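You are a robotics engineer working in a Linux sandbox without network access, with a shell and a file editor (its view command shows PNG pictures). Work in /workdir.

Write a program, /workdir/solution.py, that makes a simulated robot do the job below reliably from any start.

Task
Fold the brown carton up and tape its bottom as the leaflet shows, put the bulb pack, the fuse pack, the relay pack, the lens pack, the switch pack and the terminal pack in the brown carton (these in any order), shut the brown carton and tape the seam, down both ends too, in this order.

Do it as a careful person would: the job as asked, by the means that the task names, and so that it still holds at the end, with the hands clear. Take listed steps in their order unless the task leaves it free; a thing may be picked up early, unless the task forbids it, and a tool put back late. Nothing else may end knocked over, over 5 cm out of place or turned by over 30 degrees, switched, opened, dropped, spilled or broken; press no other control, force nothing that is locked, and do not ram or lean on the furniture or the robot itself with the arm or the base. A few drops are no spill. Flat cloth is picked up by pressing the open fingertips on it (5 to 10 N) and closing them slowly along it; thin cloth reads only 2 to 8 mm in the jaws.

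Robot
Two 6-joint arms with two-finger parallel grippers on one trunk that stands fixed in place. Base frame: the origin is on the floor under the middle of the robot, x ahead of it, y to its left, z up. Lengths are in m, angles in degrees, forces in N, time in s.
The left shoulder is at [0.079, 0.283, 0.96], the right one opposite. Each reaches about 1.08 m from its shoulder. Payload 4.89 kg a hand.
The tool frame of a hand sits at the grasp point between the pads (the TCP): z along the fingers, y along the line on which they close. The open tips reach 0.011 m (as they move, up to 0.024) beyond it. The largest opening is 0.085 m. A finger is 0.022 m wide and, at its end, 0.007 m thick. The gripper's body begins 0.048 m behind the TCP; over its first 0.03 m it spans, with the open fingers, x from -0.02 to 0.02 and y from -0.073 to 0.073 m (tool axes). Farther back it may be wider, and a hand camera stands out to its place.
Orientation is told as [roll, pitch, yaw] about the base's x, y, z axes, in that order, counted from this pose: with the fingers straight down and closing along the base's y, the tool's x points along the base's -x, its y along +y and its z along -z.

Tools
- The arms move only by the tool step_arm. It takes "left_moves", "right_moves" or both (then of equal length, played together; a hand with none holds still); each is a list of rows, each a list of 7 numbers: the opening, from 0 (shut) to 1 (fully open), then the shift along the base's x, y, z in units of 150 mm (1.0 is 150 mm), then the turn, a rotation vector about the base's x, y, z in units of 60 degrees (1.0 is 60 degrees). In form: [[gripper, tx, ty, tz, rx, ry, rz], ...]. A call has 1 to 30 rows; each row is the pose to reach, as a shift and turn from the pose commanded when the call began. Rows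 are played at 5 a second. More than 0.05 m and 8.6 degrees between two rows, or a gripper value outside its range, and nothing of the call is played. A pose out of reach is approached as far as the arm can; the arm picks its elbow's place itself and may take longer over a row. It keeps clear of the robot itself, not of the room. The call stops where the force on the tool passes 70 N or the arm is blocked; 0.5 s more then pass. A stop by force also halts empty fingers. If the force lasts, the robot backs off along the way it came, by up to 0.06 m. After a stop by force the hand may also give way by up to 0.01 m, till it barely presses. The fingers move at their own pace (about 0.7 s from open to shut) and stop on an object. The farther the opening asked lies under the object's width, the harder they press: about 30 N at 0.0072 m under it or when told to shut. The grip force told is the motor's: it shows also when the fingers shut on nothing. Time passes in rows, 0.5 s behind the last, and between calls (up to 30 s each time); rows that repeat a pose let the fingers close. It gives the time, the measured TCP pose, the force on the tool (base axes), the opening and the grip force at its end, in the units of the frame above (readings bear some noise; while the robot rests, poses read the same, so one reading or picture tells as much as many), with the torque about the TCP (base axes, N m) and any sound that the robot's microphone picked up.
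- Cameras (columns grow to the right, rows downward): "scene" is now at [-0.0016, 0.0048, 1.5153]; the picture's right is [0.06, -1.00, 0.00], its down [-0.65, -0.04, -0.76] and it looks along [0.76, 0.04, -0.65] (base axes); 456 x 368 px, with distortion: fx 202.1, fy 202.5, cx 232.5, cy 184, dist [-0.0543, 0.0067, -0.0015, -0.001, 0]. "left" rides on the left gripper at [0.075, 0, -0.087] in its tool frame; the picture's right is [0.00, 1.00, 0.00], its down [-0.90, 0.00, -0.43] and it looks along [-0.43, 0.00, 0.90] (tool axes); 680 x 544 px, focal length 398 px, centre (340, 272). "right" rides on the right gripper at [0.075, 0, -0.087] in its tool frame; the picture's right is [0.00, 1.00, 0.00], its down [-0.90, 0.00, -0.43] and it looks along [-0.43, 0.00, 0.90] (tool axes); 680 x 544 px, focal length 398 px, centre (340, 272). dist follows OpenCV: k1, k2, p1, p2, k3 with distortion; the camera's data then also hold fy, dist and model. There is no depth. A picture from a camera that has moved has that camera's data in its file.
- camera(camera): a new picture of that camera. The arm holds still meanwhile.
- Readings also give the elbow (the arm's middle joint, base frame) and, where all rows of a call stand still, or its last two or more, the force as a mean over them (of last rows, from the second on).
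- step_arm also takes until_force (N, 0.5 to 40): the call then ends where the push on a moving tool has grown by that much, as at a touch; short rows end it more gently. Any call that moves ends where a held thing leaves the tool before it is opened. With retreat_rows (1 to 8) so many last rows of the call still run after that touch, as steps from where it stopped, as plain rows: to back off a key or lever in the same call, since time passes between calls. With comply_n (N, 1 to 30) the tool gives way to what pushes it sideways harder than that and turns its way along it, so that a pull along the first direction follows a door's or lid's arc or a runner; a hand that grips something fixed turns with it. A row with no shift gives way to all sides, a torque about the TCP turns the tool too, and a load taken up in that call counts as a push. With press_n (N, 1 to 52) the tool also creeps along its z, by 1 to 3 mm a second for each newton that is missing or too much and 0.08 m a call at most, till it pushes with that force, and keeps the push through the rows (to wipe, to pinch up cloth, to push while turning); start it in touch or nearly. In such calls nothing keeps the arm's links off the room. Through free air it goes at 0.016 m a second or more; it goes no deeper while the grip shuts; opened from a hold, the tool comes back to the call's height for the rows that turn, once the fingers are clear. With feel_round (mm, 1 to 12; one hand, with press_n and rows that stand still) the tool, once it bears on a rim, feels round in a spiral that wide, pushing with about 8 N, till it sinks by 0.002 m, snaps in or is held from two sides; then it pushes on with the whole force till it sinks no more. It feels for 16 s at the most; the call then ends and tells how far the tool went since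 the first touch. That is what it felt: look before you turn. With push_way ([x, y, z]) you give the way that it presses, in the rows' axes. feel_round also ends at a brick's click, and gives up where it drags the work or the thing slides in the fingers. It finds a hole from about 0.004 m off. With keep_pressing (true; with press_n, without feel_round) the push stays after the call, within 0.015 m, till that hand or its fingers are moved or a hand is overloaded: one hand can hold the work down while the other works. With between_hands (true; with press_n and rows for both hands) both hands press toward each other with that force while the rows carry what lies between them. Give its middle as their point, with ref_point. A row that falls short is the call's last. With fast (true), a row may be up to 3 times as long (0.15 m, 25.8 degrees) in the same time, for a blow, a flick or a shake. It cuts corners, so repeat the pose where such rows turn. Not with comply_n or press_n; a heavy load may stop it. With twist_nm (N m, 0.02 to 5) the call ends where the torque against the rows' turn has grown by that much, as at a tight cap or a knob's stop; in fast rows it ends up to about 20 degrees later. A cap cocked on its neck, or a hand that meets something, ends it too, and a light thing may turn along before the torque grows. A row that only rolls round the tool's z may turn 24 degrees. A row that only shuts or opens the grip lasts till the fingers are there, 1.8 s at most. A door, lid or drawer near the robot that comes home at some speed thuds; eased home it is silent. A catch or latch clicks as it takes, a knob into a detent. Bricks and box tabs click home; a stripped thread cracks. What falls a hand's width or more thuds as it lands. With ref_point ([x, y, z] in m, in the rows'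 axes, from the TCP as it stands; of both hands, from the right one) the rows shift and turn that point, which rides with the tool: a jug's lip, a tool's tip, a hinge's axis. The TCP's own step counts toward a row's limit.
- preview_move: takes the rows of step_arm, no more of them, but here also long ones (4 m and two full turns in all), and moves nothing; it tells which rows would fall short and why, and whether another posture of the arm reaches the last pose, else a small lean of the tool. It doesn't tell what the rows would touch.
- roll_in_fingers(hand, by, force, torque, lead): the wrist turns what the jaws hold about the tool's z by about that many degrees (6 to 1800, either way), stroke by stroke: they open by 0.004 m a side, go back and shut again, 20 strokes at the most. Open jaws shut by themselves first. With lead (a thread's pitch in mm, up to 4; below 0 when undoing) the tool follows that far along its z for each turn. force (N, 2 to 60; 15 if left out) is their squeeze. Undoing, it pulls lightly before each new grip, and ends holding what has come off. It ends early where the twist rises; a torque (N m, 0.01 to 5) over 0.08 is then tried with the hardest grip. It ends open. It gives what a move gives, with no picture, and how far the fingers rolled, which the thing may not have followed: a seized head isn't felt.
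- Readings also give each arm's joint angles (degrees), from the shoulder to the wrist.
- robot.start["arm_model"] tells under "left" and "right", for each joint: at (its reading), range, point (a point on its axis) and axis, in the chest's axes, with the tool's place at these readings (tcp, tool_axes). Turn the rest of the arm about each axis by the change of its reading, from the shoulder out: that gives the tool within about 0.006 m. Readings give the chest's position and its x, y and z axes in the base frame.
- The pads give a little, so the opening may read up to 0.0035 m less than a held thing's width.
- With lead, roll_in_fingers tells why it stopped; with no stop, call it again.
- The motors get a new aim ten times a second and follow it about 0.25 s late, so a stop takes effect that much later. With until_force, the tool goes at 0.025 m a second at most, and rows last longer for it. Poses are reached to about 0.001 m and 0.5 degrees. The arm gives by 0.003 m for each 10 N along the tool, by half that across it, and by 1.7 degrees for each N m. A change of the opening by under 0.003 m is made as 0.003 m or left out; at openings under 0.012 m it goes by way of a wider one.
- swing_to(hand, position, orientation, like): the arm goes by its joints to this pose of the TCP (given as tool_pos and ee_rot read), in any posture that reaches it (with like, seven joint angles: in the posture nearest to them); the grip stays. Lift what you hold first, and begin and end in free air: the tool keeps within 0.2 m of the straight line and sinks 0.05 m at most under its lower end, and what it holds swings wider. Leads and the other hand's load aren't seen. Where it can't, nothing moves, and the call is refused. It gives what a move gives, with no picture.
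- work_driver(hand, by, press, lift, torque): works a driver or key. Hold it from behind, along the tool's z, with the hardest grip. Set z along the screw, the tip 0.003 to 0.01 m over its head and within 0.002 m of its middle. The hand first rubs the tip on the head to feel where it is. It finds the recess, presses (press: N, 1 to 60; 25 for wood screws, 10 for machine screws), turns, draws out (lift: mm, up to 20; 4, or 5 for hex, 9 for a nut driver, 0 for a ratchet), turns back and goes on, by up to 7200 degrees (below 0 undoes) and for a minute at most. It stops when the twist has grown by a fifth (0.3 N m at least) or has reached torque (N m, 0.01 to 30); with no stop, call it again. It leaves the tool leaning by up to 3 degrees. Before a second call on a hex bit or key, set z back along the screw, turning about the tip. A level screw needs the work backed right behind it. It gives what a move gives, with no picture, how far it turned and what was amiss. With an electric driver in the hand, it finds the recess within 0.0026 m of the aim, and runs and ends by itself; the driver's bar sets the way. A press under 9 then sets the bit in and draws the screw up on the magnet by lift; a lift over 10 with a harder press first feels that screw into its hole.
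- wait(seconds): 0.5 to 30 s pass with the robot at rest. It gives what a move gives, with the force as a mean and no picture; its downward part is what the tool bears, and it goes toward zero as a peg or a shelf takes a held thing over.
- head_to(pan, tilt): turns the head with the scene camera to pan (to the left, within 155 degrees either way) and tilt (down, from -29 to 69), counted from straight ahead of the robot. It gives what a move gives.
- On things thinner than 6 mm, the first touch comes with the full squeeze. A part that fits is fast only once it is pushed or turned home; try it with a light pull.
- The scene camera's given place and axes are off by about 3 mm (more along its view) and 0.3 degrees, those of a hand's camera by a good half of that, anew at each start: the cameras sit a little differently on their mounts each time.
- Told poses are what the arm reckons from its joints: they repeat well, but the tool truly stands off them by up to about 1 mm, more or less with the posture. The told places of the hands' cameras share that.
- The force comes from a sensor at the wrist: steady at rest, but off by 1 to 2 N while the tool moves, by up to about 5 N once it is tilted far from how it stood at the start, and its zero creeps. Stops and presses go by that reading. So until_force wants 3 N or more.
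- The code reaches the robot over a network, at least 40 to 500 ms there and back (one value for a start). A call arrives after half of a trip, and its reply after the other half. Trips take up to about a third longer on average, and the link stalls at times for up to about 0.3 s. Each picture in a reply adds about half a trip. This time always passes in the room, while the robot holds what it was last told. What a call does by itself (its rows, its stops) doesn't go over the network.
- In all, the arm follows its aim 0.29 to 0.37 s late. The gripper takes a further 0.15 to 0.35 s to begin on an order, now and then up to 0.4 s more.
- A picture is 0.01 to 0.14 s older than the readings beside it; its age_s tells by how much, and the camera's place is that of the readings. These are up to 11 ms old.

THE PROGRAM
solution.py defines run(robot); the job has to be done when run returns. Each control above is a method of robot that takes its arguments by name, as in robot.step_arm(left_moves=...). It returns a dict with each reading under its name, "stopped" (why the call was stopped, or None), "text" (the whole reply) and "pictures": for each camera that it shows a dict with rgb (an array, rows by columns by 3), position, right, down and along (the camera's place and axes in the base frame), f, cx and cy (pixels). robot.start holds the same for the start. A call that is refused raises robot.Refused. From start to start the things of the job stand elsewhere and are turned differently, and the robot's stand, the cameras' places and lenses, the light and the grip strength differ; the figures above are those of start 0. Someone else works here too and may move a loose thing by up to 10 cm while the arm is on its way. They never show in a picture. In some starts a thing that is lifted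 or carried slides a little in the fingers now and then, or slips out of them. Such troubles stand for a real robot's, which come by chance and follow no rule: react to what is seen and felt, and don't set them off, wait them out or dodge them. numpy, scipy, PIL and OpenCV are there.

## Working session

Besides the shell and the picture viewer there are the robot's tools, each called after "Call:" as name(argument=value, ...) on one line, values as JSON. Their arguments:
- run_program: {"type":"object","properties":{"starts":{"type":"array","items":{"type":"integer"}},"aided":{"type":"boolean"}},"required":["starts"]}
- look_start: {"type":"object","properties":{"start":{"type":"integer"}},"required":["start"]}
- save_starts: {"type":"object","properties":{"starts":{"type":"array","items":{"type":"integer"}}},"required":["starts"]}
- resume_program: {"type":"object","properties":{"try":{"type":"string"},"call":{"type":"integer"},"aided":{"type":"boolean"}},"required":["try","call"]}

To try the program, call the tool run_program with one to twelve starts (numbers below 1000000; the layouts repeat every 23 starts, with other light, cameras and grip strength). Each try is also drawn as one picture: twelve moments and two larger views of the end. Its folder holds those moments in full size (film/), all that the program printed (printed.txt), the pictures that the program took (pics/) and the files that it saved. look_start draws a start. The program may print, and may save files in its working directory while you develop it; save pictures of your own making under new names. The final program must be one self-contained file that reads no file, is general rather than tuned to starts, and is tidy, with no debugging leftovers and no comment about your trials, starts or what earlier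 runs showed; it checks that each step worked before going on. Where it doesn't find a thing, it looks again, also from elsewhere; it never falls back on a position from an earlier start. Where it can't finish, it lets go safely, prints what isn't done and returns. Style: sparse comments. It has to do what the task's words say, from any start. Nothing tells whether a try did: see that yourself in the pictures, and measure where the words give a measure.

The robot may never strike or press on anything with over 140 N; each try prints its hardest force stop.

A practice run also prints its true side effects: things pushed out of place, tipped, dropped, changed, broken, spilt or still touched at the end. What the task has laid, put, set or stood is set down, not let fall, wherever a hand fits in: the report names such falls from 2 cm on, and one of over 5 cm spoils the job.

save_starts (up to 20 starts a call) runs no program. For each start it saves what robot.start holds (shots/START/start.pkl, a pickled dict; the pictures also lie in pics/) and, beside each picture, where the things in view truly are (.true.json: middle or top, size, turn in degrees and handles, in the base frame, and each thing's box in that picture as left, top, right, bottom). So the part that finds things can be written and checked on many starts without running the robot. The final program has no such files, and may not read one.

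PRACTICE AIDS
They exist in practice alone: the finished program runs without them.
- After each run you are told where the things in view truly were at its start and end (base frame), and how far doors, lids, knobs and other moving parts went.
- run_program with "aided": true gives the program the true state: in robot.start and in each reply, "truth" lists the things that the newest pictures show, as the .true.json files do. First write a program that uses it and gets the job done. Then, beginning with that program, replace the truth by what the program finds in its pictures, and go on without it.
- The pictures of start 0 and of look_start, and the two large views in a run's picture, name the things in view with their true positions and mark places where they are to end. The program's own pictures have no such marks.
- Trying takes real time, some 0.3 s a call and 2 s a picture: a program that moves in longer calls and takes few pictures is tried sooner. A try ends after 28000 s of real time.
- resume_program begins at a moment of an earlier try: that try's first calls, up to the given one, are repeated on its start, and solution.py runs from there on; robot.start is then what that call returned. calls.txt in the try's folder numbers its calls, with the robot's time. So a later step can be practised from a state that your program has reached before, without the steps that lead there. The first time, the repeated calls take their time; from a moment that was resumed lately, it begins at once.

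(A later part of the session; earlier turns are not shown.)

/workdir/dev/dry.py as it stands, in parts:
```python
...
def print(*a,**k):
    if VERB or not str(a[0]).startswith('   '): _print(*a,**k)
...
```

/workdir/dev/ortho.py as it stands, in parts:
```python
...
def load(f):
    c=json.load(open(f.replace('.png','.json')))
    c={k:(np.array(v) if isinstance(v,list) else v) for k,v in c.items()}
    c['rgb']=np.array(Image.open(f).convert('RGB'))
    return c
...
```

```bash
cd /workdir && cat src/d_ways.py; cat dev/wrap.py; cat dev/build; cat dev/odd.py
```

```text
# ---------------------------------------------------------------- the hands' ways
# Each plan is a dict of stages, and each stage gives the poses for one hand or for both.

def up(pose, by, g=None):
    return shifted(pose, EZ * by, g)


def viewing(h, target, swing, slant, distance):
    """The open hand with target in the free part of its picture, seen from about the hand's shoulder."""
    yaw = bearing(target - shoulder(h)) + swing * -SIDE[h]
    R = leaning(yaw, slant - 14)
    return Pose(target - distance * (heading(yaw) * sin(slant) - EZ * cos(slant)) - R @ CAMERA, R, 1)


def pinching(carton, name, angle, along, reach, lean, flip, g=0.0):
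    """Fingers on both faces of a flap, reach from its crease, swung by lean along it."""
    crease, way, rise, normal = carton.flap(name, angle)
    R = frame(way * sin(lean) - rise * cos(lean), normal * flip)
    return tips_at(crease + way * along + rise * reach + normal * CARD / 2, R, 0)._replace(g=g)


def pushing(carton, name, angle, along, reach, R, g, off=0.0, face=1):
    """Fingertips on the outer (or inner) face of a flap."""
    crease, way, rise, normal = carton.flap(name, angle)
    return touching(crease + way * along + rise * reach + normal * (CARD * (face > 0) + off * face), normal * face, R, g)


def pitched(yaw, pitch):
    """Tool axes for a flap that points at the robot: one finger under it, the camera to the right."""
    f = heading(yaw + 90)
    return frame(f * cos(pitch) - EZ * sin(pitch), -EZ * cos(pitch) - f * sin(pitch))


def blended(carton, goal, t):
    return replace(carton, x=carton.x + (goal.x - carton.x) * t, y=carton.y + (goal.y - carton.y) * t,
                   yaw=carton.yaw + (goal.yaw - carton.yaw) * t)


def dragging_plan(flat, goal):
    """The open right hand presses on the flat carton and slides it to goal."""
    way = [tips_at(blended(flat, goal, t).at(0, 0, 2 * CARD - 0.002), leaning(blended(flat, goal, t).yaw + 90, 0), 1) for t in np.linspace(0, 1, 6)]
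    return {'hover': {RIGHT: [up(way[0], 0.12)]}, 'near': {RIGHT: [up(way[0], 0.015)]}, 'drag': {RIGHT: way},
            'leave': {RIGHT: [up(way[-1], 0.12)]}}


def opening_plan(flat, lean, pitch):
    """The left hand pins the lower wall at its end crease; the right lifts the upper wall by its flap."""
    e, homeward = flat.e, heading(bearing(shoulder(LEFT) - flat.middle))

    def pin(corner, press):
        normal = EZ * cos(corner) - e * sin(corner)
        edge = flat.at(-0.18, 0, CARD) + 0.009 * (e * cos(corner) + EZ * sin(corner))
        edge += normal * (CARD + max(0.0, 0.022 * sin(corner - lean)) - press)
        return tips_at(edge + 0.011 * (e * cos(lean) + EZ * sin(lean)), leaning(flat.yaw, lean), 0.85)

    def scoop(out, z):
        R = pitched(flat.yaw, 35)
        return tips_at(flat.at(0.005, -out, z) - R[:, 1] * 0.3 * SPAN / 2, R, 0.3)

    def hold(corner, slope, g=0.0):
        R = pitched(flat.yaw, max(pitch, slope))
        crease = flat.at(0.005 - SHORT * (1 - cos(corner)), -WALL / 2, 1.5 * CARD + SHORT * sin(corner))
        return tips_at(crease - R[:, 2] * (FLAP - 0.028), R, 0)._replace(g=g)

    rising, falling = [12, 16, *range(20, 91, 5)], (80, 70, 60, 50, 40, 35)
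    return {
        'hover': {LEFT: [shifted(pin(2, -0.06), homeward * 0.04)], RIGHT: [scoop(0.16, 0.09)]},
        'near': {LEFT: [pin(2, -0.01)], RIGHT: [scoop(0.135, 0.0065)]},
        'pin': {LEFT: [pin(2, 0.008)]},
        'scoop': {RIGHT: [scoop(*at) for at in ((0.12, 0.0065), (0.116, 0.011), (0.105, 0.012), (0.098, 0.016), (0.098, 0.026))]},
        'reach': {RIGHT: [hold(9, 22, 0.15)]},
        'open': {LEFT: [pin(c, max(0.001, 0.008 - c * 0.00015)) for c in rising] + [pin(c, 0) for c in falling],
                 RIGHT: [hold(c + 1, 25 - c * 0.4) for c in rising] + [hold(c, 0) for c in falling]},
        'leave': {LEFT: [shifted(pin(35, 0), EZ * 0.03 - e * 0.01 + homeward * 0.015), shifted(pin(35, 0), EZ * 0.1 + homeward * 0.08)]},
    }


def standing_plan(start, carton):
    """Swings the carton that the right hand holds level by a flap till it hangs, and stands it on its other flaps."""
    goal = pinching(carton, 'left', 0, -0.07, FLAP - 0.028, 0, -1)
    yaw, f = bearing(start.R[:, 0]), carton.f
    # hanging by its flap, the carton has its foot swung out to the left
    return {
        'swing': {RIGHT: [Pose(start.p + EZ * 0.085, pitched(yaw, 20), 0),
                          Pose(goal.p + EZ * 0.035 - f * 0.08, pitched((yaw + 2 * carton.yaw) / 3, 60), 0), shifted(goal, EZ * 0.02 - f * 0.02)]},
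        'stand': {RIGHT: [shifted(goal, EZ * 0.002 - f * 0.02), goal]},
        'leave': {RIGHT: [up(goal, 0.07, 0.3)]},
    }


def squaring_plan(carton, goal, beyond, lean, bend, left, right):
    """Both hands take the short flaps, shear the tube beyond square and set it down square at goal."""
    def hands(state, lift, g=0.0, out=0.0):
        return [up(pinching(state, name, -out, k * 0.012, FLAP - 0.034, -k * lean, flip, g), lift)
                for name, k, flip in (('near', -1, left), ('far', 1, right))]

    def stage(*pairs):
        return dict(zip(SIDE, map(list, zip(*pairs))))

    def mixed(t):
        return replace(blended(carton, goal, t), corner=carton.corner + (beyond - carton.corner) * t)

    return {
        'hover': stage(hands(carton, 0.06, 0.3)),
        'reach': stage(hands(carton, 0, 0.3)),
        'shear': stage(hands(carton, 0.008), *(hands(mixed(t), 0.008, out=bend * min(1.0, 2 * t)) for t in steps(0, 1, 0.06))),
        'square': stage(*(hands(replace(goal, corner=c), 0.008, out=bend) for c in steps(beyond, 90, 6)), hands(goal, 0, out=bend)),
        'leave': stage([backed(pose, 0.05) for pose in hands(goal, 0, 0.6, bend)]),
    }


def short_flaps_plan(carton, beyond, leans, left, right):
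    """Both short flaps are pushed in together, far enough to stay low."""
    plan = {'hover': {}, 'fold': {}, 'leave': {}}
    for h, name, flip, slant in ((LEFT, 'near', left, leans[0]), (RIGHT, 'far', right, leans[1])):
        out, angle = carton.crease(name)[2], getattr(carton, name)
        R = frame(-EZ * cos(slant) - out * sin(slant), cross(out, EZ) * flip)
        first = pushing(carton, name, angle, 0, 0.05, R, 0.3, 0.018)
        fold = [pushing(carton, name, a, 0, 0.05, R, 0.3) for a in (*np.linspace(angle, beyond, 17), *np.linspace(beyond, 55, 9))]
        plan['hover'][h], plan['fold'][h], plan['leave'][h] = [backed(first, 0.06)], [first] + fold, [backed(fold[-1], 0.08)]
    return plan


def tip_reach_on_flap(angle):
    return 0.055 - 0.015 * max(0.0, angle - 45) / 45


def straddling(carton, angle, off=0.0):
    """The open left hand with one finger on the left flap; at 90 degrees it stands across the seam."""
    crease, way, rise, normal = carton.flap('left', angle)
    tip = crease - way * 0.04 + rise * tip_reach_on_flap(angle) + normal * (CARD + off)
    return tips_at(tip - carton.f * 0.4 * SPAN + EZ * 0.011 * sin(35), leaning(carton.yaw, 35), 0.8)


def long_flaps_plan(carton):
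    """The left flap is laid over the short ones while these are held down; then both long ones are shut and held."""
    def pinch(angle, g=0.0):
        return pinching(carton, 'left', angle, -0.078, 0.046, 60, 1, g)

    def push(angle, off=0.0):
        return pushing(carton, 'right', angle, 0.05, tip_reach_on_flap(angle), leaning(carton.yaw + 90, 25), 0, off)

    press = touching(carton.on_lid(0, -0.022, -0.0096), EZ, leaning(carton.yaw + 90, 10), 1)
    return {
        'hover': {LEFT: [backed(pinch(carton.left, 0.4), 0.06)], RIGHT: [up(press, 0.11)]},
        'reach': {LEFT: [pinch(carton.left, 0.4)]},
        'press': {RIGHT: [up(press, 0.045), press]},
        'lay': {LEFT: [pinch(a) for a in steps(carton.left, 60, 8)]},
        'cross': {RIGHT: [up(press, 0.11), up(push(carton.right, 0.018), 0.06), push(carton.right, 0.018)]},
        'shut right': {RIGHT: [push(a) for a in (carton.right, *steps(carton.right, 96, 8))]},
        'ease': {LEFT: [pinch(a) for a in (50, 42, 35)]},
        'change': {LEFT: [backed(pinch(35, 0.25), 0.07), up(backed(pinch(35, 0.25), 0.06), 0.05),
                          up(straddling(carton, 28, 0.015), 0.05), straddling(carton, 28, 0.015)]},
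        'shut left': {LEFT: [straddling(carton, a) for a in steps(20, 90, 8)] + [up(straddling(carton, 90), -0.009)]},
        'leave': {RIGHT: [up(push(96), 0.08)]},
    }


Hold = namedtuple('Hold', 'roller R')


def gun_hold(lean, grip=vec(0.045, 0, 0.004)):
    """The roller and the gun's axes in the tool frame, with the fingers swung by lean toward the head."""
    R = leaning(0, lean).T
    return Hold(R @ (ROLLER - grip), R)


def rolling(carton, hold, along, high, tilt):
    """The right hand with the roller's middle at a place over the seam and the gun swung by tilt from hanging."""
    ahead = carton.e * sin(tilt) - EZ * cos(tilt)
    R = axes(ahead, cross(ahead, carton.f)) @ hold.R.T
    return Pose(carton.on_lid(along, 0, high) - R @ hold.roller, R, 0)


def taping_plan(carton, hold, lean, far=0.0, lid=0.0, beside=0.0, near=0.0):
    """Up the far wall, along the seam and down the near wall; the last four add to the press at these places."""
    def gun(*places):
        return {RIGHT: [rolling(carton, hold, *place) for place in places]}

    z = unit(carton.e - carton.f) * sin(lean) - EZ * cos(lean)
    side = touching(carton.on_lid(0, 0.06, -0.008), EZ, frame(z, cross(z, carton.f)), 0)
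    a, b, top, low, lower = 0.114 - far, -0.112 + near, 0.0075 - lid, -0.055, -0.074
    return {
        'show': {**gun((0.15, 0.02, 0)), LEFT: [up(straddling(carton, 90), -0.009)]},
        'behind': gun((0.145, -0.02, -15), (0.135, low, -15)),
        'far wall': gun((a, low, -15)),
        'rise': gun((a, -0.002, -15), *((a - 0.009 * (1 - cos(t)), top - 0.0095 * (1 - sin(t)), t / 6 - 15) for t in (20, 45, 70, 90))),
        'lid': gun((0.095, top, 0)),
        'first third': gun((0.04, top, 0)),
        'change': {LEFT: [up(straddling(carton, 90), 0.025), Pose(carton.on_lid(-0.07, 0.06, 0.06), side.R, 0), up(side, 0.035), up(side, 0.01)]},
        'beside': {LEFT: [up(side, -beside)]},
        'seam': gun((-0.03, top, 15), (-0.1, top, 35)),
        'corner': gun((-0.112, top, 40), (-0.124, top - 0.0055, 45), (-0.126, top - 0.0155, 50), (-0.124, top - 0.0195, 55)),
        'near wall': gun((b, top - 0.0195, 55)),
        'sink': gun((b, lower, 55)),
        'part': gun((-0.17, lower, 55), (-0.17, 0.09, 45)),
        'leave': {LEFT: [backed(side, 0.06)]},
    }


def tipped(carton):
    """The carton after a quarter turn about its seam that brings its top to the left."""
    return replace(carton, stance='side' if carton.stance == 'inverted' else 'upright', near=0, far=0, left=0, right=0)


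def tipping_way(carton, goal, h, slant, swing, flip, press):
    """One hand's share in squeezing the end walls and giving the carton a quarter turn."""
    out = -SIDE[h] * carton.e
    away = EZ * cos(swing) - carton.f * sin(swing)
    R = frame(-out * cos(slant) - away * sin(slant), cross(away, out) * flip)
    wall = touching(carton.middle + out * (LONG / 2 + CARD) - away * 0.004, out, R, 0.6)
    held = shifted(wall, -out * press)

    def at(t, lift):
        angle = 90 * t
        R = turn(EZ, (goal.yaw - carton.yaw) * t) @ turn(carton.e, -angle)
        below = WALL / 2 + FLAP if carton.stance == 'inverted' else SHORT / 2 + CARD
        beside = SHORT / 2 + CARD if carton.stance == 'inverted' else WALL / 2 + CARD
        middle = carton.middle + (goal.middle - carton.middle) * t
        middle[2] = TABLE + below * cos(angle) + beside * sin(angle) + lift
        return carried(held, R, carton.middle, middle)

    carry = [at(0, 0.012)] + [at(t, 0.022) for t in steps(0, 0.93, 0.06)] + [at(1, 0.012)]
    out_then = -SIDE[h] * goal.e
    return {'hover': [shifted(wall, out * 0.03 + EZ * 0.03)], 'near': [shifted(wall, out * 0.008)], 'squeeze': [held],
            'carry': carry, 'set': [at(1, 0)], 'leave': [shifted(at(1, 0), out_then * 0.025), shifted(at(1, 0.05), out_then * 0.035)]}


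def joined(left, right):
    return {stage: {LEFT: left[stage], RIGHT: right[stage]} for stage in left}


def holding(pack, across, lean, half_turns, slack):
    """Fingers on the upper half of the two sides that lie across one of the pack's level axes."""
    R = leaning(pack.yaw + 90 * (1 - across) + 180 * half_turns, lean)
    return Pose(pack.middle + EZ * (pack.size[2] / 2 - 0.012) - R[:, 2] * 0.013, R, (pack.size[across] + slack) / SPAN)


def fetching_plan(h, pack, *grip):
    grasp = holding(pack, *grip, 0.022)
    return {'hover': {h: [backed(grasp, 0.08)]}, 'reach': {h: [grasp]}, 'lift': {h: [up(holding(pack, *grip, 0), 0.05)]}}


def setting_plan(h, berth, *grip):
    """Sets the held pack down, rolled onto the lower edge that faces the berth's open side."""
    pack, toward, roll, high = berth
    edge = pack.middle + toward * pack.size[1] / 2 - EZ * pack.size[2] / 2
    held, free = (carried(holding(pack, *grip, slack), turn(cross(EZ, toward), roll), edge, edge) for slack in (0, 0.01))
    return {'hover': {h: [up(held, high)]}, 'sink': {h: [up(held, z) for z in steps(high, 0, 0.04)]},
            'release': {h: [free] * 3}, 'leave': {h: [backed(free, 0.025), up(backed(free, 0.025), high - 0.025)]}}


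Berth = namedtuple('Berth', 'pack toward roll high')


def berth_in(carton, size, column, row, base=None):
    """A place for a pack in the carton; the outer columns lie on the short flaps and need the hand leant inward."""
    floor = base or TABLE + CARD * (1 + abs(column))
    pack = Pack(*carton.at(0.062 * column, 0.033 * row, 0)[:2], carton.yaw + 90, floor, size)
    return Berth(pack, -carton.e * (column or 1), 20 * abs(column), TABLE + 0.2 - floor)


def spreading_plan(carton, beyond, lean, flip):
    """The long flaps are pushed outward together from inside, so that a hand fits between them."""
    ways = []
    for name, R in (('left', leaning(carton.yaw, lean)), ('right', leaning(carton.yaw + 90 * (1 - flip), 0))):
        angle, along = getattr(carton, name), -0.03 * FLAPS[name][1]
        first = pushing(carton, name, angle, along, 0.05, R, 0, 0.012, -1)
        spread = [pushing(carton, name, a, along, 0.05, R, 0, 0, -1) for a in (*np.linspace(angle, -beyond, 10), -55, -40)]
        ways.append({'hover': [backed(first, 0.06)], 'spread': [first] + spread, 'leave': [backed(spread[-1], 0.07)]})
    return joined(*ways)


def shifting_plan(carton, goal, name, lean, flip):
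    """The right hand takes an upper flap and slides the carton to goal."""
    def hand(t, lift=0.0, g=0.0):
        return up(pinching(blended(carton, goal, t), name, None, 0, FLAP - 0.03, lean, flip, g), lift)

    return {'hover': {RIGHT: [backed(hand(0, g=0.4), 0.06)]}, 'reach': {RIGHT: [hand(0, g=0.4)]},
            'slide': {RIGHT: [hand(t, 0.001) for t in np.linspace(0, 1, 12)] + [hand(1)]},
            'leave': {RIGHT: [backed(hand(1, g=0.4), 0.06)]}}


def flattened(plan):
    """The poses of all stages in turn, with a resting hand's pose repeated."""
    ways = {h: [] for stage in plan.values() for h in stage}
    for stage in plan.values():
        count = max(map(len, stage.values()))
        for h, way in ways.items():
            part = stage.get(h) or way[-1:]
            way += part + part[-1:] * (count - len(part))
    return ways


# ======================================================= development harness
import pickle, os, time, traceback
np.set_printoptions(suppress=True, precision=4, linewidth=200)


_print = print


def print(*a):
    with open('log.txt', 'a') as f:
        _print(*a, file=f)


class Counter:
    pics = []
    def __init__(self, robot, n):
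        self.r, self.n, self.start, self.Refused, self.truth = robot, n, robot.start, robot.Refused, {}

    def __getattr__(self, name):
        def call(**kw):
            self.n += 1
            out = getattr(self.r, name)(**kw)
            if name == 'camera':
                self.pics = self.pics[-1:] + [dict(out['pictures'][kw['camera']])]
                self.truth.update({t['name']: t for t in out.get('truth') or []})
            elif name == 'step_arm':
                self.truth = {}
            odd = [l for l in out['text'].split('\n') if re.search('stopped|out of reach|leant|thud|touch', l)]
            if odd: print('   #%d' % self.n, ' | '.join(odd)[:260])
            return out
        return call


def fmt(c):
    if c is None: return 'None'
    if isinstance(c, Carton):
        return '%s(%.4f %.4f %.1f c%.0f n%.0f f%.0f r%.0f l%.0f)' % (c.stance[:3], c.x, c.y, c.yaw, c.corner, c.near, c.far, c.right, c.left)
    return '(%.4f %.4f %.1f)' % (c.x, c.y, c.yaw)


def truth_line(T, c):
    H = {''.join(w[0] for w in n.replace('brown carton ', '').split()): t for n, t in T.items() if 'now' in t and 'carton' in n}
    b, s = T.get('brown carton'), ''
    if b:
        if c.stance == 'flat': m = vec(*b['centre']) + c.e * 0.075
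        elif c.stance == 'side': m = vec(*b['centre'])
        else:
            k = 1 if (vec(*b['centre']) - c.middle) @ c.f < 0 else -1
            cor = H['lw']['now'] if 'lw' in H else 90
            yaw = c.yaw + wrap(b['yaw'] - c.yaw, 180)
            m = vec(*b['centre']) + k * (heading(yaw + cor) * 0.075 + heading(yaw + 90) * 0.0018)
        W = [T.get('brown carton %s wall' % k) for k in ('left', 'right')]
        if all(W) and c.stance != 'flat': m = (vec(*W[0]['centre']) + vec(*W[1]['centre'])) / 2
        s = 'err e%.1f f%.1f yaw%.1f' % ((c.middle - m) @ c.e * 1000, (c.middle - m) @ c.f * 1000, wrap(c.yaw - b['yaw'], 180))
    return s + ' ' + ' '.join('%s=%.0f' % (k, t['now']) for k, t in sorted(H.items()) if k[-1] == 'f' or k == 'lw')


def pack_error(T, name, p):
    t = T.get(name + ' pack')
    return 'err %.1f %.1f z%.1f yaw%.0f' % (*(p.middle - vec(*t['centre'])) * 1000, wrap(p.yaw - t['yaw'], 180)) if t else ''


_fit_carton = fit_carton
LAST = {}


def fit_carton(views, guess, edge, far, free=()):
    out = _fit_carton(views, guess, edge, far, free)
    job = LAST['job']
    print('   #%d see %s q%.2f %s' % (job.robot.n, fmt(out[0]), out[1], truth_line(job.robot.truth, out[0])))
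    dump('fit', dict(views=[v.rec for v in views], guess=vars(guess), edge=edge, far=far, free=free, out=vars(out[0]), truth=job.robot.truth))
    return out


_outline_fit = outline_fit


def outline_fit(views, carton, edge):
    q = _outline_fit(views, carton, edge)
    print('   #%d stays q%.2f' % (LAST['job'].robot.n, q))
    dump('stay', dict(views=[v.rec for v in views], guess=vars(carton), edge=edge, truth=LAST['job'].robot.truth))
    return q


def dump(kind, data):
    pickle.dump(data, open('%s_%03d.pkl' % (kind, LAST['job'].robot.n), 'wb'))


def freeze(v):
    if isinstance(v, (Carton, Pack, Gun)): return ('@', type(v).__name__, vars(v))
    if isinstance(v, (Pose, Box, Hold)): return ('@', type(v).__name__, v._asdict())
    if isinstance(v, dict): return {k: freeze(x) for k, x in v.items()}
    return v


def thaw(v):
    if isinstance(v, tuple) and len(v) == 3 and isinstance(v[0], str) and v[0] == '@': return globals()[v[1]](**v[2])
    if isinstance(v, dict): return {k: thaw(x) for k, x in v.items()}
    return v


class Dev(Job):
    def views(self, *hands):
        views = super().views(*hands)
        for i, (h, v) in enumerate(zip(hands, views)):
            v.rec = dict(pic=self.robot.pics[-len(hands) + i], n=self.robot.n - len(hands) + 1 + i, h=h, white=self.white[h], balls=np.vstack([self.balls(k, False) for k in SIDE]),
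                         pose={k: self.pose(k)._asdict() for k in SIDE}, truth=self.robot.truth)
            pickle.dump(v.rec, open('view_%03d.pkl' % v.rec['n'], 'wb')); v.rec = v.rec['n']
        return views

    def mark(self, name):
        print('== #%d t%.0f %s %s' % (self.robot.n, self.reading['clock'], name, fmt(self.carton)), time.strftime('%H:%M'))
        dump('state', {k: freeze(v) for k, v in vars(self).items() if k not in ('robot', 'reading')})

    def report(self, e):
        line = '!! #%d %s %s' % (self.robot.n, repr(e)[:110], [f.name + ':%d' % f.lineno for f in traceback.extract_tb(e.__traceback__) if f.name != 'method'][1:])
        print(line); _print(line)

    def work(self):
        undone, why = super().work()
        if undone: raise Failed(undone[0])

    def peek(self, h=RIGHT, tag=''):
        self.views(h)
        print('   #%d peek %s' % (self.robot.n, tag), truth_line(self.robot.truth, self.carton), ' '.join('%s F%s w%.4f' % (h[0], self.reading[h + '_force'], self.width(h)) for h in SIDE))

    def show(self, tag=''):
        print('   #%d %s' % (self.robot.n, tag), ' '.join('%s F%s w%.4f' % (h[0], self.reading[h + '_force'], self.width(h)) for h in SIDE))


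def traced(name):
    def method(self, *a, **k):
        self.mark(name)
        return getattr(Job, name)(self, *a, **k)
    setattr(Dev, name, method)


for _n in TRACE:
    traced(_n)


def run(robot):
    n = int(re.search(r'state_(\d+)', RESUME).group(1)) if RESUME else 0
    job = LAST['job'] = Dev(Counter(robot, n))
    if RESUME:
        vars(job).update(thaw(pickle.load(open(RESUME, 'rb'))))
    try:
        script(job)
        _print('OK')
    except Exception as e:
        job.show('failed')
        _print('FAILED #%d' % job.robot.n, repr(e)[:160], [f.name + ':%d' % f.lineno for f in traceback.extract_tb(e.__traceback__) if f.name != 'method'][2:])
    job.mark('end')
#!/usr/bin/env python3
# build [steps,comma,separated|all] [state file]
import sys,glob
src=''.join(open(f).read() for f in sorted(glob.glob('/workdir/src/[a-z]_*.py')))
if len(sys.argv)>1:
    steps=sys.argv[1]; res=sys.argv[2] if len(sys.argv)>2 else ''
    if res and not res.startswith('/'): res='/workdir/runs/'+res
    src+='\nRESUME=%r\nTRACE=%r\n'%(res,open('/workdir/dev/trace.txt').read().split())
    src+=open('/workdir/dev/wrap.py').read()
    if steps.endswith('.py'): src+='\n'+open(steps).read()
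    else: src+='\ndef script(job):\n'+''.join('    job.%s\n'%(s if '(' in s else s+'()') for s in steps.split(','))
open('/workdir/solution.py','w').write(src); compile(src,'solution.py','exec'); print(len(src.splitlines()),'lines')
import sys,glob,re
# odd.py run : the remarkable lines of each start's log
for d in sorted(glob.glob('/workdir/runs/%s*'%sys.argv[1])):
    L=open(d+'/log.txt').read().split('\n'); print('--',d.split('/')[-1],L[-2][:22]); step=''
    for i,l in enumerate(L):
        if l.startswith('=='): step=l.split()[3][:9]
        q=re.search(r' q(\d\.\d+)',l); e=re.search(r'err e(\S+) f(\S+)',l); pe=re.search(r'err (-?[\d.]+) (\S+) z',l)
        bad=l.startswith('!!') or 'None' in l and '==' not in l or ('stopped' in l and 'left the tool' not in l) or 'thud' in l or 'out of reach' in l or "missing ['" in l
        bad=bad or (q and float(q[1])<(0.33 if 'stays' in l else 0.62)) or (e and max(abs(float(e[1])),abs(float(e[2])))>6) or (pe and max(abs(float(pe[1])),abs(float(pe[2])))>6)
        bad=bad or ('left the tool' in l and step not in ('stand_car','tape_seam')) or (l.startswith('   tape') and l.count('1.0')<3)
        if bad: print('  ',step,re.sub(r'; the commanded.*| [a-z]{2,3}=-?\d+','',l.strip())[:150])
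```

```bash
cd /workdir && ls runs | tail -16; ls dev; cat dev/e31.py 2>/dev/null | head -50; cat runs/045*/log.txt | cut -c1-220 | head -40; sed -n 88,100p runs/044_start11/calls.txt | cut -c1-200
```

```text
041_start4
041_start5
042_start3
042_start4
043_start4
044_start10
044_start11
044_start12
044_start2
044_start4
044_start5
044_start6
044_start7
044_start8
044_start9
045_start11
base.py
build
dbg.py
dry.py
e1.py
e10.py
e11.py
e12.py
e13.py
e14.py
e15.py
e16.py
e17.py
e18.py
e19.py
e2.py
e20.py
e21.py
e22.py
e23.py
e24.py
e25.py
e26.py
e27.py
e28.py
e29.py
e3.py
e30.py
e31.py
e4.py
e5.py
e6.py
e7.py
e8.py
e9.py
ed.py
gun.py
kin.py
lay.py
lib.py
mk
mont.py
odd.py
open1.py
ortho.py
sv.py
trace.txt
worlds.pkl
worlds.py
wrap.py
def script(job):
    carton = job.carton
    goal = taping_plan(carton, job.hold, 50)['show'][RIGHT][0]
    way = job.route(RIGHT, goal, job.scenery() + carton.boxes())
    def line(tag):
        job.views(RIGHT); t = job.robot.truth.get('red tape gun'); p = job.pose(RIGHT)
        _print(tag, np.round(p.p, 2), 'w%.4f S%.0f' % (job.width(RIGHT), job.squeeze(RIGHT)), 'F', job.reading['right_force'], 'M', job.reading['right_moment'], t and np.round((vec(*t['centre']) - p.p) @ p.R * 1000))
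    line('start %d' % len(way))
    for i in range(0, min(len(way), 12), 2):
        job.move(RIGHT, *way[i:i + 2]); line(i)
        if not job.holds_gun(): break
== #101 t256 end inv(0.6920 -0.1887 -46.3 c90 n90 f90 r90 l90) 22:50
88 237.9 s wait
89 238.1 s camera
90 244.0 s step_arm
91 246.1 s step_arm
92 247.5 s step_arm
93 249.3 s step_arm
94 250.5 s wait
95 250.8 s camera
96 253.6 s step_arm
97 257.4 s step_arm
98 258.6 s wait
99 258.9 s camera
100 265.9 s step_arm
```

```bash
cd /workdir && sed -n 316,330p src/e_job.py; for s in 11 12 5; do echo "-- $s"; grep -n -B3 -A4 "left the tool" runs/044_start$s/log.txt | cut -c1-170 | tail -14; done; grep -c "left the tool" runs/044*/log.txt
```

```text
            quality = fit_gun(self.views(RIGHT), self.gun, 0.003)[1]
            print('   gun', quality)
            if quality > 0.6:
                break
        else:
            raise Failed('the tape gun does not stay in place')
        self.move(RIGHT, grasp, step=0.02, guard=12)
        self.grip(right=0.0)
        self.check_gun()
        self.hold = gun_hold(GUN_LEAN + GUN_SAG)
        self.load[RIGHT] = gun_balls(self.hold)
        self.move(RIGHT, up(grasp, 0.01, 0), step=0.005)
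        self.move(RIGHT, up(grasp, 0.09, 0), step=0.02)
        self.check_gun()

-- 11
3:   #17 stopped in row 18 (left hand): the held thing left the tool; the commanded pose is now the measured one
4-   #29 see inv(0.6647 -0.2007 -49.0 c35 n0 f0 r0 l0) q0.91 err e1.0 f0.1 yaw-1.0 bbf=0 fbf=-0 lbf=0 ltf=-1 lw=34 rbf=-1
5-== #29 t83 square_carton inv(0.6647 -0.2007 -49.0 c35 n0 f0 r0 l0) 22:01
6-   #34 stays q0.80
7-   #45 see inv(0.6840 -0.1917 -47.7 c89 n-0 f-2 r-0 l0) q0.80 err e1.9 f0.3 yaw-0.7 bbf=0 fbf=-0 lbf=0 ltf=-1 lw=89 rbf=-0
--
17-   gun (0.6835 -0.5727 7.2) 0.9067071087927066
18-   gun 0.8673597368033079
19-== #93 t249 tape_seam inv(0.6920 -0.1887 -46.3 c90 n90 f90 r90 l90) 22:04
20:   #96 stopped in row 8 (right hand): the held thing left the tool; the commanded pose is now the measured one
21-   hold None
22-!! #99 Failed('the roller of the tape gun was not seen') ['seal:1580', 'tape_seam:1552']
23-== #99 t259 let_go inv(0.6920 -0.1887 -46.3 c90 n90 f90 r90 l90) 22:04
24-   #106 see inv(0.6772 -0.1786 -44.2 c90 n74 f75 r92 l72) q0.73 err e-1.5 f-0.3 yaw-0.2 bbf=53 btf=1 fbf=53 lbf=88 ltf=-1 lw=88 rbf=88
-- 12
31-   bear 0.0015 6.2
--
111-   gun (0.7115 -0.6738 18.8) 0.9205888179061547
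112-   gun 0.8491417181902907
113-== #427 t1123 tape_seam upr(0.6848 -0.1489 -47.5 c90 n90 f90 r90 l90) 22:23
114:   #430 heard: thud | stopped in row 8 (right hand): the held thing left the tool; the commanded pose is now the measured one
115-   hold None
116-!! #433 Failed('the roller of the tape gun was not seen') ['seal:1580', 'tape_seam:1552']
117-== #433 t1135 let_go upr(0.6848 -0.1489 -47.5 c90 n90 f90 r90 l90) 22:23
118:   #435 stopped in row 2 (left hand): the held thing left the tool; the commanded pose is now the measured one
119-   #441 see upr(0.6830 -0.1441 -49.1 c92 n78 f84 r56 l91) q0.83 err e-2.0 f-1.6 yaw-0.1 bbf=90 btf=53 ftf=52 lbf=90 ltf=88 lw=88 rtf=88
120-   #446 stays q0.72
121-   #447 stopped in row 3 (left hand): the force on the tool changed by as much as was asked; the commanded pose now lies on the row's line, as far along as the tool g
122-!! #447 Failed("stopped in row 3 (left hand): the force on the tool changed by as much as was asked; the commanded pos ['seal:1576', 'spread_flaps:1660', 'do:835']
-- 5
3:   #17 stopped in row 18 (left hand): the held thing left the tool; the commanded pose is now the measured one
4-   #29 see inv(0.6646 -0.1882 -47.6 c34 n0 f0 r0 l0) q0.87 err e-1.5 f-0.5 yaw0.4 bbf=0 fbf=-0 lbf=0 ltf=-0 lw=35 rbf=-1
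5-== #29 t89 square_carton inv(0.6646 -0.1882 -47.6 c34 n0 f0 r0 l0) 22:00
6-   #34 stays q0.76
7-   #45 see inv(0.6901 -0.1792 -46.8 c88 n0 f1 r-1 l2) q0.81 err e1.6 f2.1 yaw1.2 bbf=0 fbf=-0 lbf=0 ltf=-0 lw=90 rbf=-0
--
73-!! #253 Failed('the carton is not felt where it should be') ['seal:1580', 'tape_seam:1556', 'bear:1534']
74-== #253 t606 let_go inv(0.6943 -0.1737 -42.5 c87 n90 f90 r90 l90) 22:12
75-== #254 t609 put_gun_back inv(0.6943 -0.1737 -42.5 c87 n90 f90 r90 l90) 22:12
76:   #255 heard: snap, thud | stopped in row 30 (right hand): the held thing left the tool; the commanded pose is now the measured one
77-   #258 stopped in row 3 (right hand): the force on the tool passed its limit at 80 N (the readings are from after the stop); the commanded pose is now the measured on
78-!! #258 Failed('stopped in row 3 (right hand): the force on the tool passed its limit at 80 N (the readings are from a ['let_go:1857', 'put_gun_back:1520', 'move:838',
79-   #258 failed l F[-0.5, -1.4, 2.9] w0.0689 r F[-4.3, 0.9, 7.4] w0.0000
80-== #258 t622 end inv(0.6943 -0.1737 -42.5 c87 n90 f90 r90 l90) 22:13
runs/044_start10/log.txt:3
runs/044_start11/log.txt:2
runs/044_start12/log.txt:4
runs/044_start2/log.txt:6
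runs/044_start4/log.txt:3
runs/044_start5/log.txt:2
runs/044_start6/log.txt:4
runs/044_start7/log.txt:3
runs/044_start8/log.txt:6
runs/044_start9/log.txt:9
```

```bash
cd /workdir && cat runs/045*/printed.txt | cut -c1-220 | head -20; tail -12 runs/045*/calls.txt; sed -n 424,434p runs/044_start12/calls.txt; ls runs/045*/ runs/045*/film | head -50
```

```text
start 21 [ 0.73 -0.57  0.84] w0.0221 S24 F [0.7, 1.7, -6.8] M [-0.31, 0.11, -0.13] [-34.  17.  39.]
0 [ 0.74 -0.55  0.86] w0.0221 S24 F [0.3, 1.9, -6.5] M [-0.27, 0.11, -0.15] [-34.  18.  39.]
2 [ 0.76 -0.53  0.89] w0.0000 S19 F [0.7, 2.1, -2.3] M [-0.19, -0.16, -0.16] [ 18.  -6. 158.]
OK
90 244.0 s step_arm
91 246.1 s step_arm
92 247.5 s step_arm
93 249.3 s step_arm
94 250.5 s wait
95 250.8 s camera
96 252.2 s step_arm
97 253.5 s wait
98 253.8 s camera
99 255.2 s step_arm
100 256.5 s wait
101 256.7 s camera
424 1117.5 s step_arm
425 1119.9 s step_arm
426 1121.3 s step_arm
427 1123.1 s step_arm
428 1124.5 s wait
429 1124.9 s camera
430 1128.1 s step_arm
431 1134.0 s step_arm
432 1135.3 s wait
433 1135.7 s camera
434 1138.8 s step_arm
runs/045_start11/:
calls.txt
film
film.png
log.txt
pics
printed.txt
solution.py
state_101.pkl
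view_095.pkl
view_098.pkl
view_101.pkl

runs/045_start11/film:
00_0s.png
01_24s.png
02_39s.png
03_64s.png
04_76s.png
05_94s.png
06_106s.png
07_135s.png
08_161s.png
09_192s.png
10_218s.png
11_257s.png
```

```bash
cd /workdir && cat dev/ed.py dev/trace.txt; grep -h "short" runs/044*/log.txt | grep -v "==" | awk '{print $4}' | sort -n | awk '{a[NR]=$1} END {print NR, a[1], a[2], a[3], a[int(NR/2)], a[NR]}'; grep "bear" runs/044_start5/log.txt | sed -n 1,12p | tr '\n' ' '; echo; grep "#106 see" runs/044_start11/log.txt; grep "#441 see" runs/044_start12/log.txt; for s in 2 7 8 9; do grep "bear" runs/044_start$s/log.txt | awk '{printf "%s:%s ", $2*1000, $3}'; echo; done
```

```text
def sub(f,*pairs):
    f='/workdir/src/'+{'a':'a_geo','b':'b_see','c':'c_arms','d':'d_ways','e':'e_job','z':'z_run'}.get(f,f)+'.py' if '/' not in f else f
    s=open(f).read()
    for a,b in pairs:
        assert s.count(a)==1,(a,s.count(a))
        s=s.replace(a,b)
    open(f,'w').write(s)
def cut(f,a,b,new):
    f='/workdir/src/'+{'a':'a_geo','b':'b_see','c':'c_arms','d':'d_ways','e':'e_job','z':'z_run'}.get(f,f)+'.py' if '/' not in f else f
    s=open(f).read(); assert s.count(a)==1,(a,s.count(a))
    i=s.index(a); j=s.index(b,i+1) if b else len(s)
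    open(f,'w').write(s[:i]+new+s[j:])
stand_carton square_carton fold_short_flaps fold_long_flaps take_gun tape_seam put_gun_back tip_carton open_wide pack_up move_pack let_go58 out 1.8 2.5 6.3 9.4
   bear 0.0120 15.3    bear 0.0151 19.5    bear -0.0030 3.8    bear 0.0001 5.1    bear 0.0021 5.8    bear 0.0035 5.9    bear 0.0048 6.0    bear 0.0060 5.7    bear 0.0076 6.2    bear 0.0087 6.4 !! #129 Failed('the carton is not felt where it should be') ['seal:1580', 'tape_seam:1556', 'bear:1534']    bear 0.0120 15.3 
   #106 see inv(0.6772 -0.1786 -44.2 c90 n74 f75 r92 l72) q0.73 err e-1.5 f-0.3 yaw-0.2 bbf=53 btf=1 fbf=53 lbf=88 ltf=-1 lw=88 rbf=88
   #441 see upr(0.6830 -0.1441 -49.1 c92 n78 f84 r56 l91) q0.83 err e-2.0 f-1.6 yaw-0.1 bbf=90 btf=53 ftf=52 lbf=90 ltf=88 lw=88 rtf=88
12:13.4 16:18.2 -3:2.7 1:4.0 3.9:5.9 5.3:6.4 6.2:6.6 6.9:7.0 0:7.0 4:10.0 8:17.5 -1:5.4 0.8:6.0 2:6.0 3.3:7.2 12:11.8 16:16.3 18.3:18.4 -3:3.6 0.2:5.9 1.6:6.3 2.6:7.1 0:3.0 3.7:8.7 4:6.6 8:12.8 12:19.6 -1:5.9 0.3:6.5 1.2:6.2 2.3:7.8 
12:15.1 15.2:19.8 -3:4.4 -0.4:5.5 1.3:6.6 2:6.5 2.8:6.7 3.6:7.8 0:7.3 4:12.0 8:18.8 -1:6.6 -0.3:6.1 0.9:6.9 12:13.3 16:18.9 -3:3.4 0.4:4.9 2.6:5.6 4.1:6.1 5.3:6.8 0:2.4 4:8.6 4:8.4 8:14.8 11.5:21.6 -1:4.6 1.4:6.3 2.4:6.9 
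12:14.9 15.4:19.4 -3:2.7 1:5.0 3.1:6.9 0:3.2 3.6:9.4 2:7.6 4:12.0 8:18.1 -1:5.2 0.9:6.3 1.9:7.2 12:13.8 16:19.8 -3:3.2 0.5:4.8 2.8:6.4 3.7:6.5 4.6:7.0 0:0.5 4:7.4 4:9.0 8:16.2 10.3:19.9 -1:4.0 1.9:5.2 3.8:6.7 4.5:7.4 
12:14.6 15.7:18.9 -3:4.9 -0.9:6.8 0:7.4 4:12.9 8:18.9 -1:3.9 2:6.1 3.2:5.9 4.5:6.9 12:11.8 16:16.8 17.8:18.9 -3:3.7 0.2:4.7 2.5:6.2 3.6:6.4 4.4:6.7 5.1:6.6 5.8:7.3 0:6.8 4:8.5 8:14.5 11.8:21.9 -1:4.6 1.4:7.3 
```

```bash
cd /workdir && cat dev/sv.py; python3 dev/sv.py 044_start12 440 441; python3 -c "
import pickle
d=pickle.load(open('runs/044_start12/view_441.pkl','rb'))
for n,t in d['truth'].items():
    if 'carton' in n: print(n,{k:v for k,v in t.items() if k in('now','centre','size','range')})"
```

```text
# sv.py run n1 n2 ... : views (or fits, with overlay) on a sheet
exec(open('/workdir/dev/lib.py').read())
import os
run=glob.glob('/workdir/runs/%s*'%sys.argv[1])[0].split('/')[-1]; ims=[]
for n in map(int,sys.argv[2:]):
    for kind in ('fit','stay',None):
        f='/workdir/runs/%s/%s_%03d.pkl'%(run,kind,n)
        if os.path.exists(f):
            F=pickle.load(open(f,'rb')); c=Carton(**F.get('out',F['guess']))
            ims+=[draw(rec_view(run,k),c.boxes()) for k in F['views']]; break
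    else: ims.append(rec_view(run,n).rgb.clip(0,255).astype(np.uint8))
cols=1 if len(ims)==1 else 2 if len(ims) in(2,4) else 3
sheet(ims,cols,{1:1,2:.8,3:.62}[cols])
brown carton {'centre': [0.742, -0.092, 0.77], 'size': [0.21, 0.096, 0.004]}
brown carton inside {'size': [0.198, 0.138]}
brown carton back top flap {'centre': [0.652, -0.177, 0.841], 'now': 52.6}
brown carton left top flap {'centre': [0.641, -0.092, 0.815], 'now': 88.4}
brown carton front top flap {'centre': [0.719, -0.112, 0.842], 'now': 52.1}
brown carton left wall {'centre': [0.615, -0.064, 0.77], 'now': 88.3}
brown carton right top flap {'centre': [0.73, -0.197, 0.815], 'now': 88.4}
brown carton back wall {'centre': [0.629, -0.197, 0.77], 'now': 91.7}
brown carton left bottom flap {'centre': [0.641, -0.092, 0.725], 'now': 89.7}
brown carton back bottom flap {'centre': [0.658, -0.172, 0.722], 'now': 90.0}
brown carton right wall {'centre': [0.756, -0.225, 0.77], 'now': 88.3}
```

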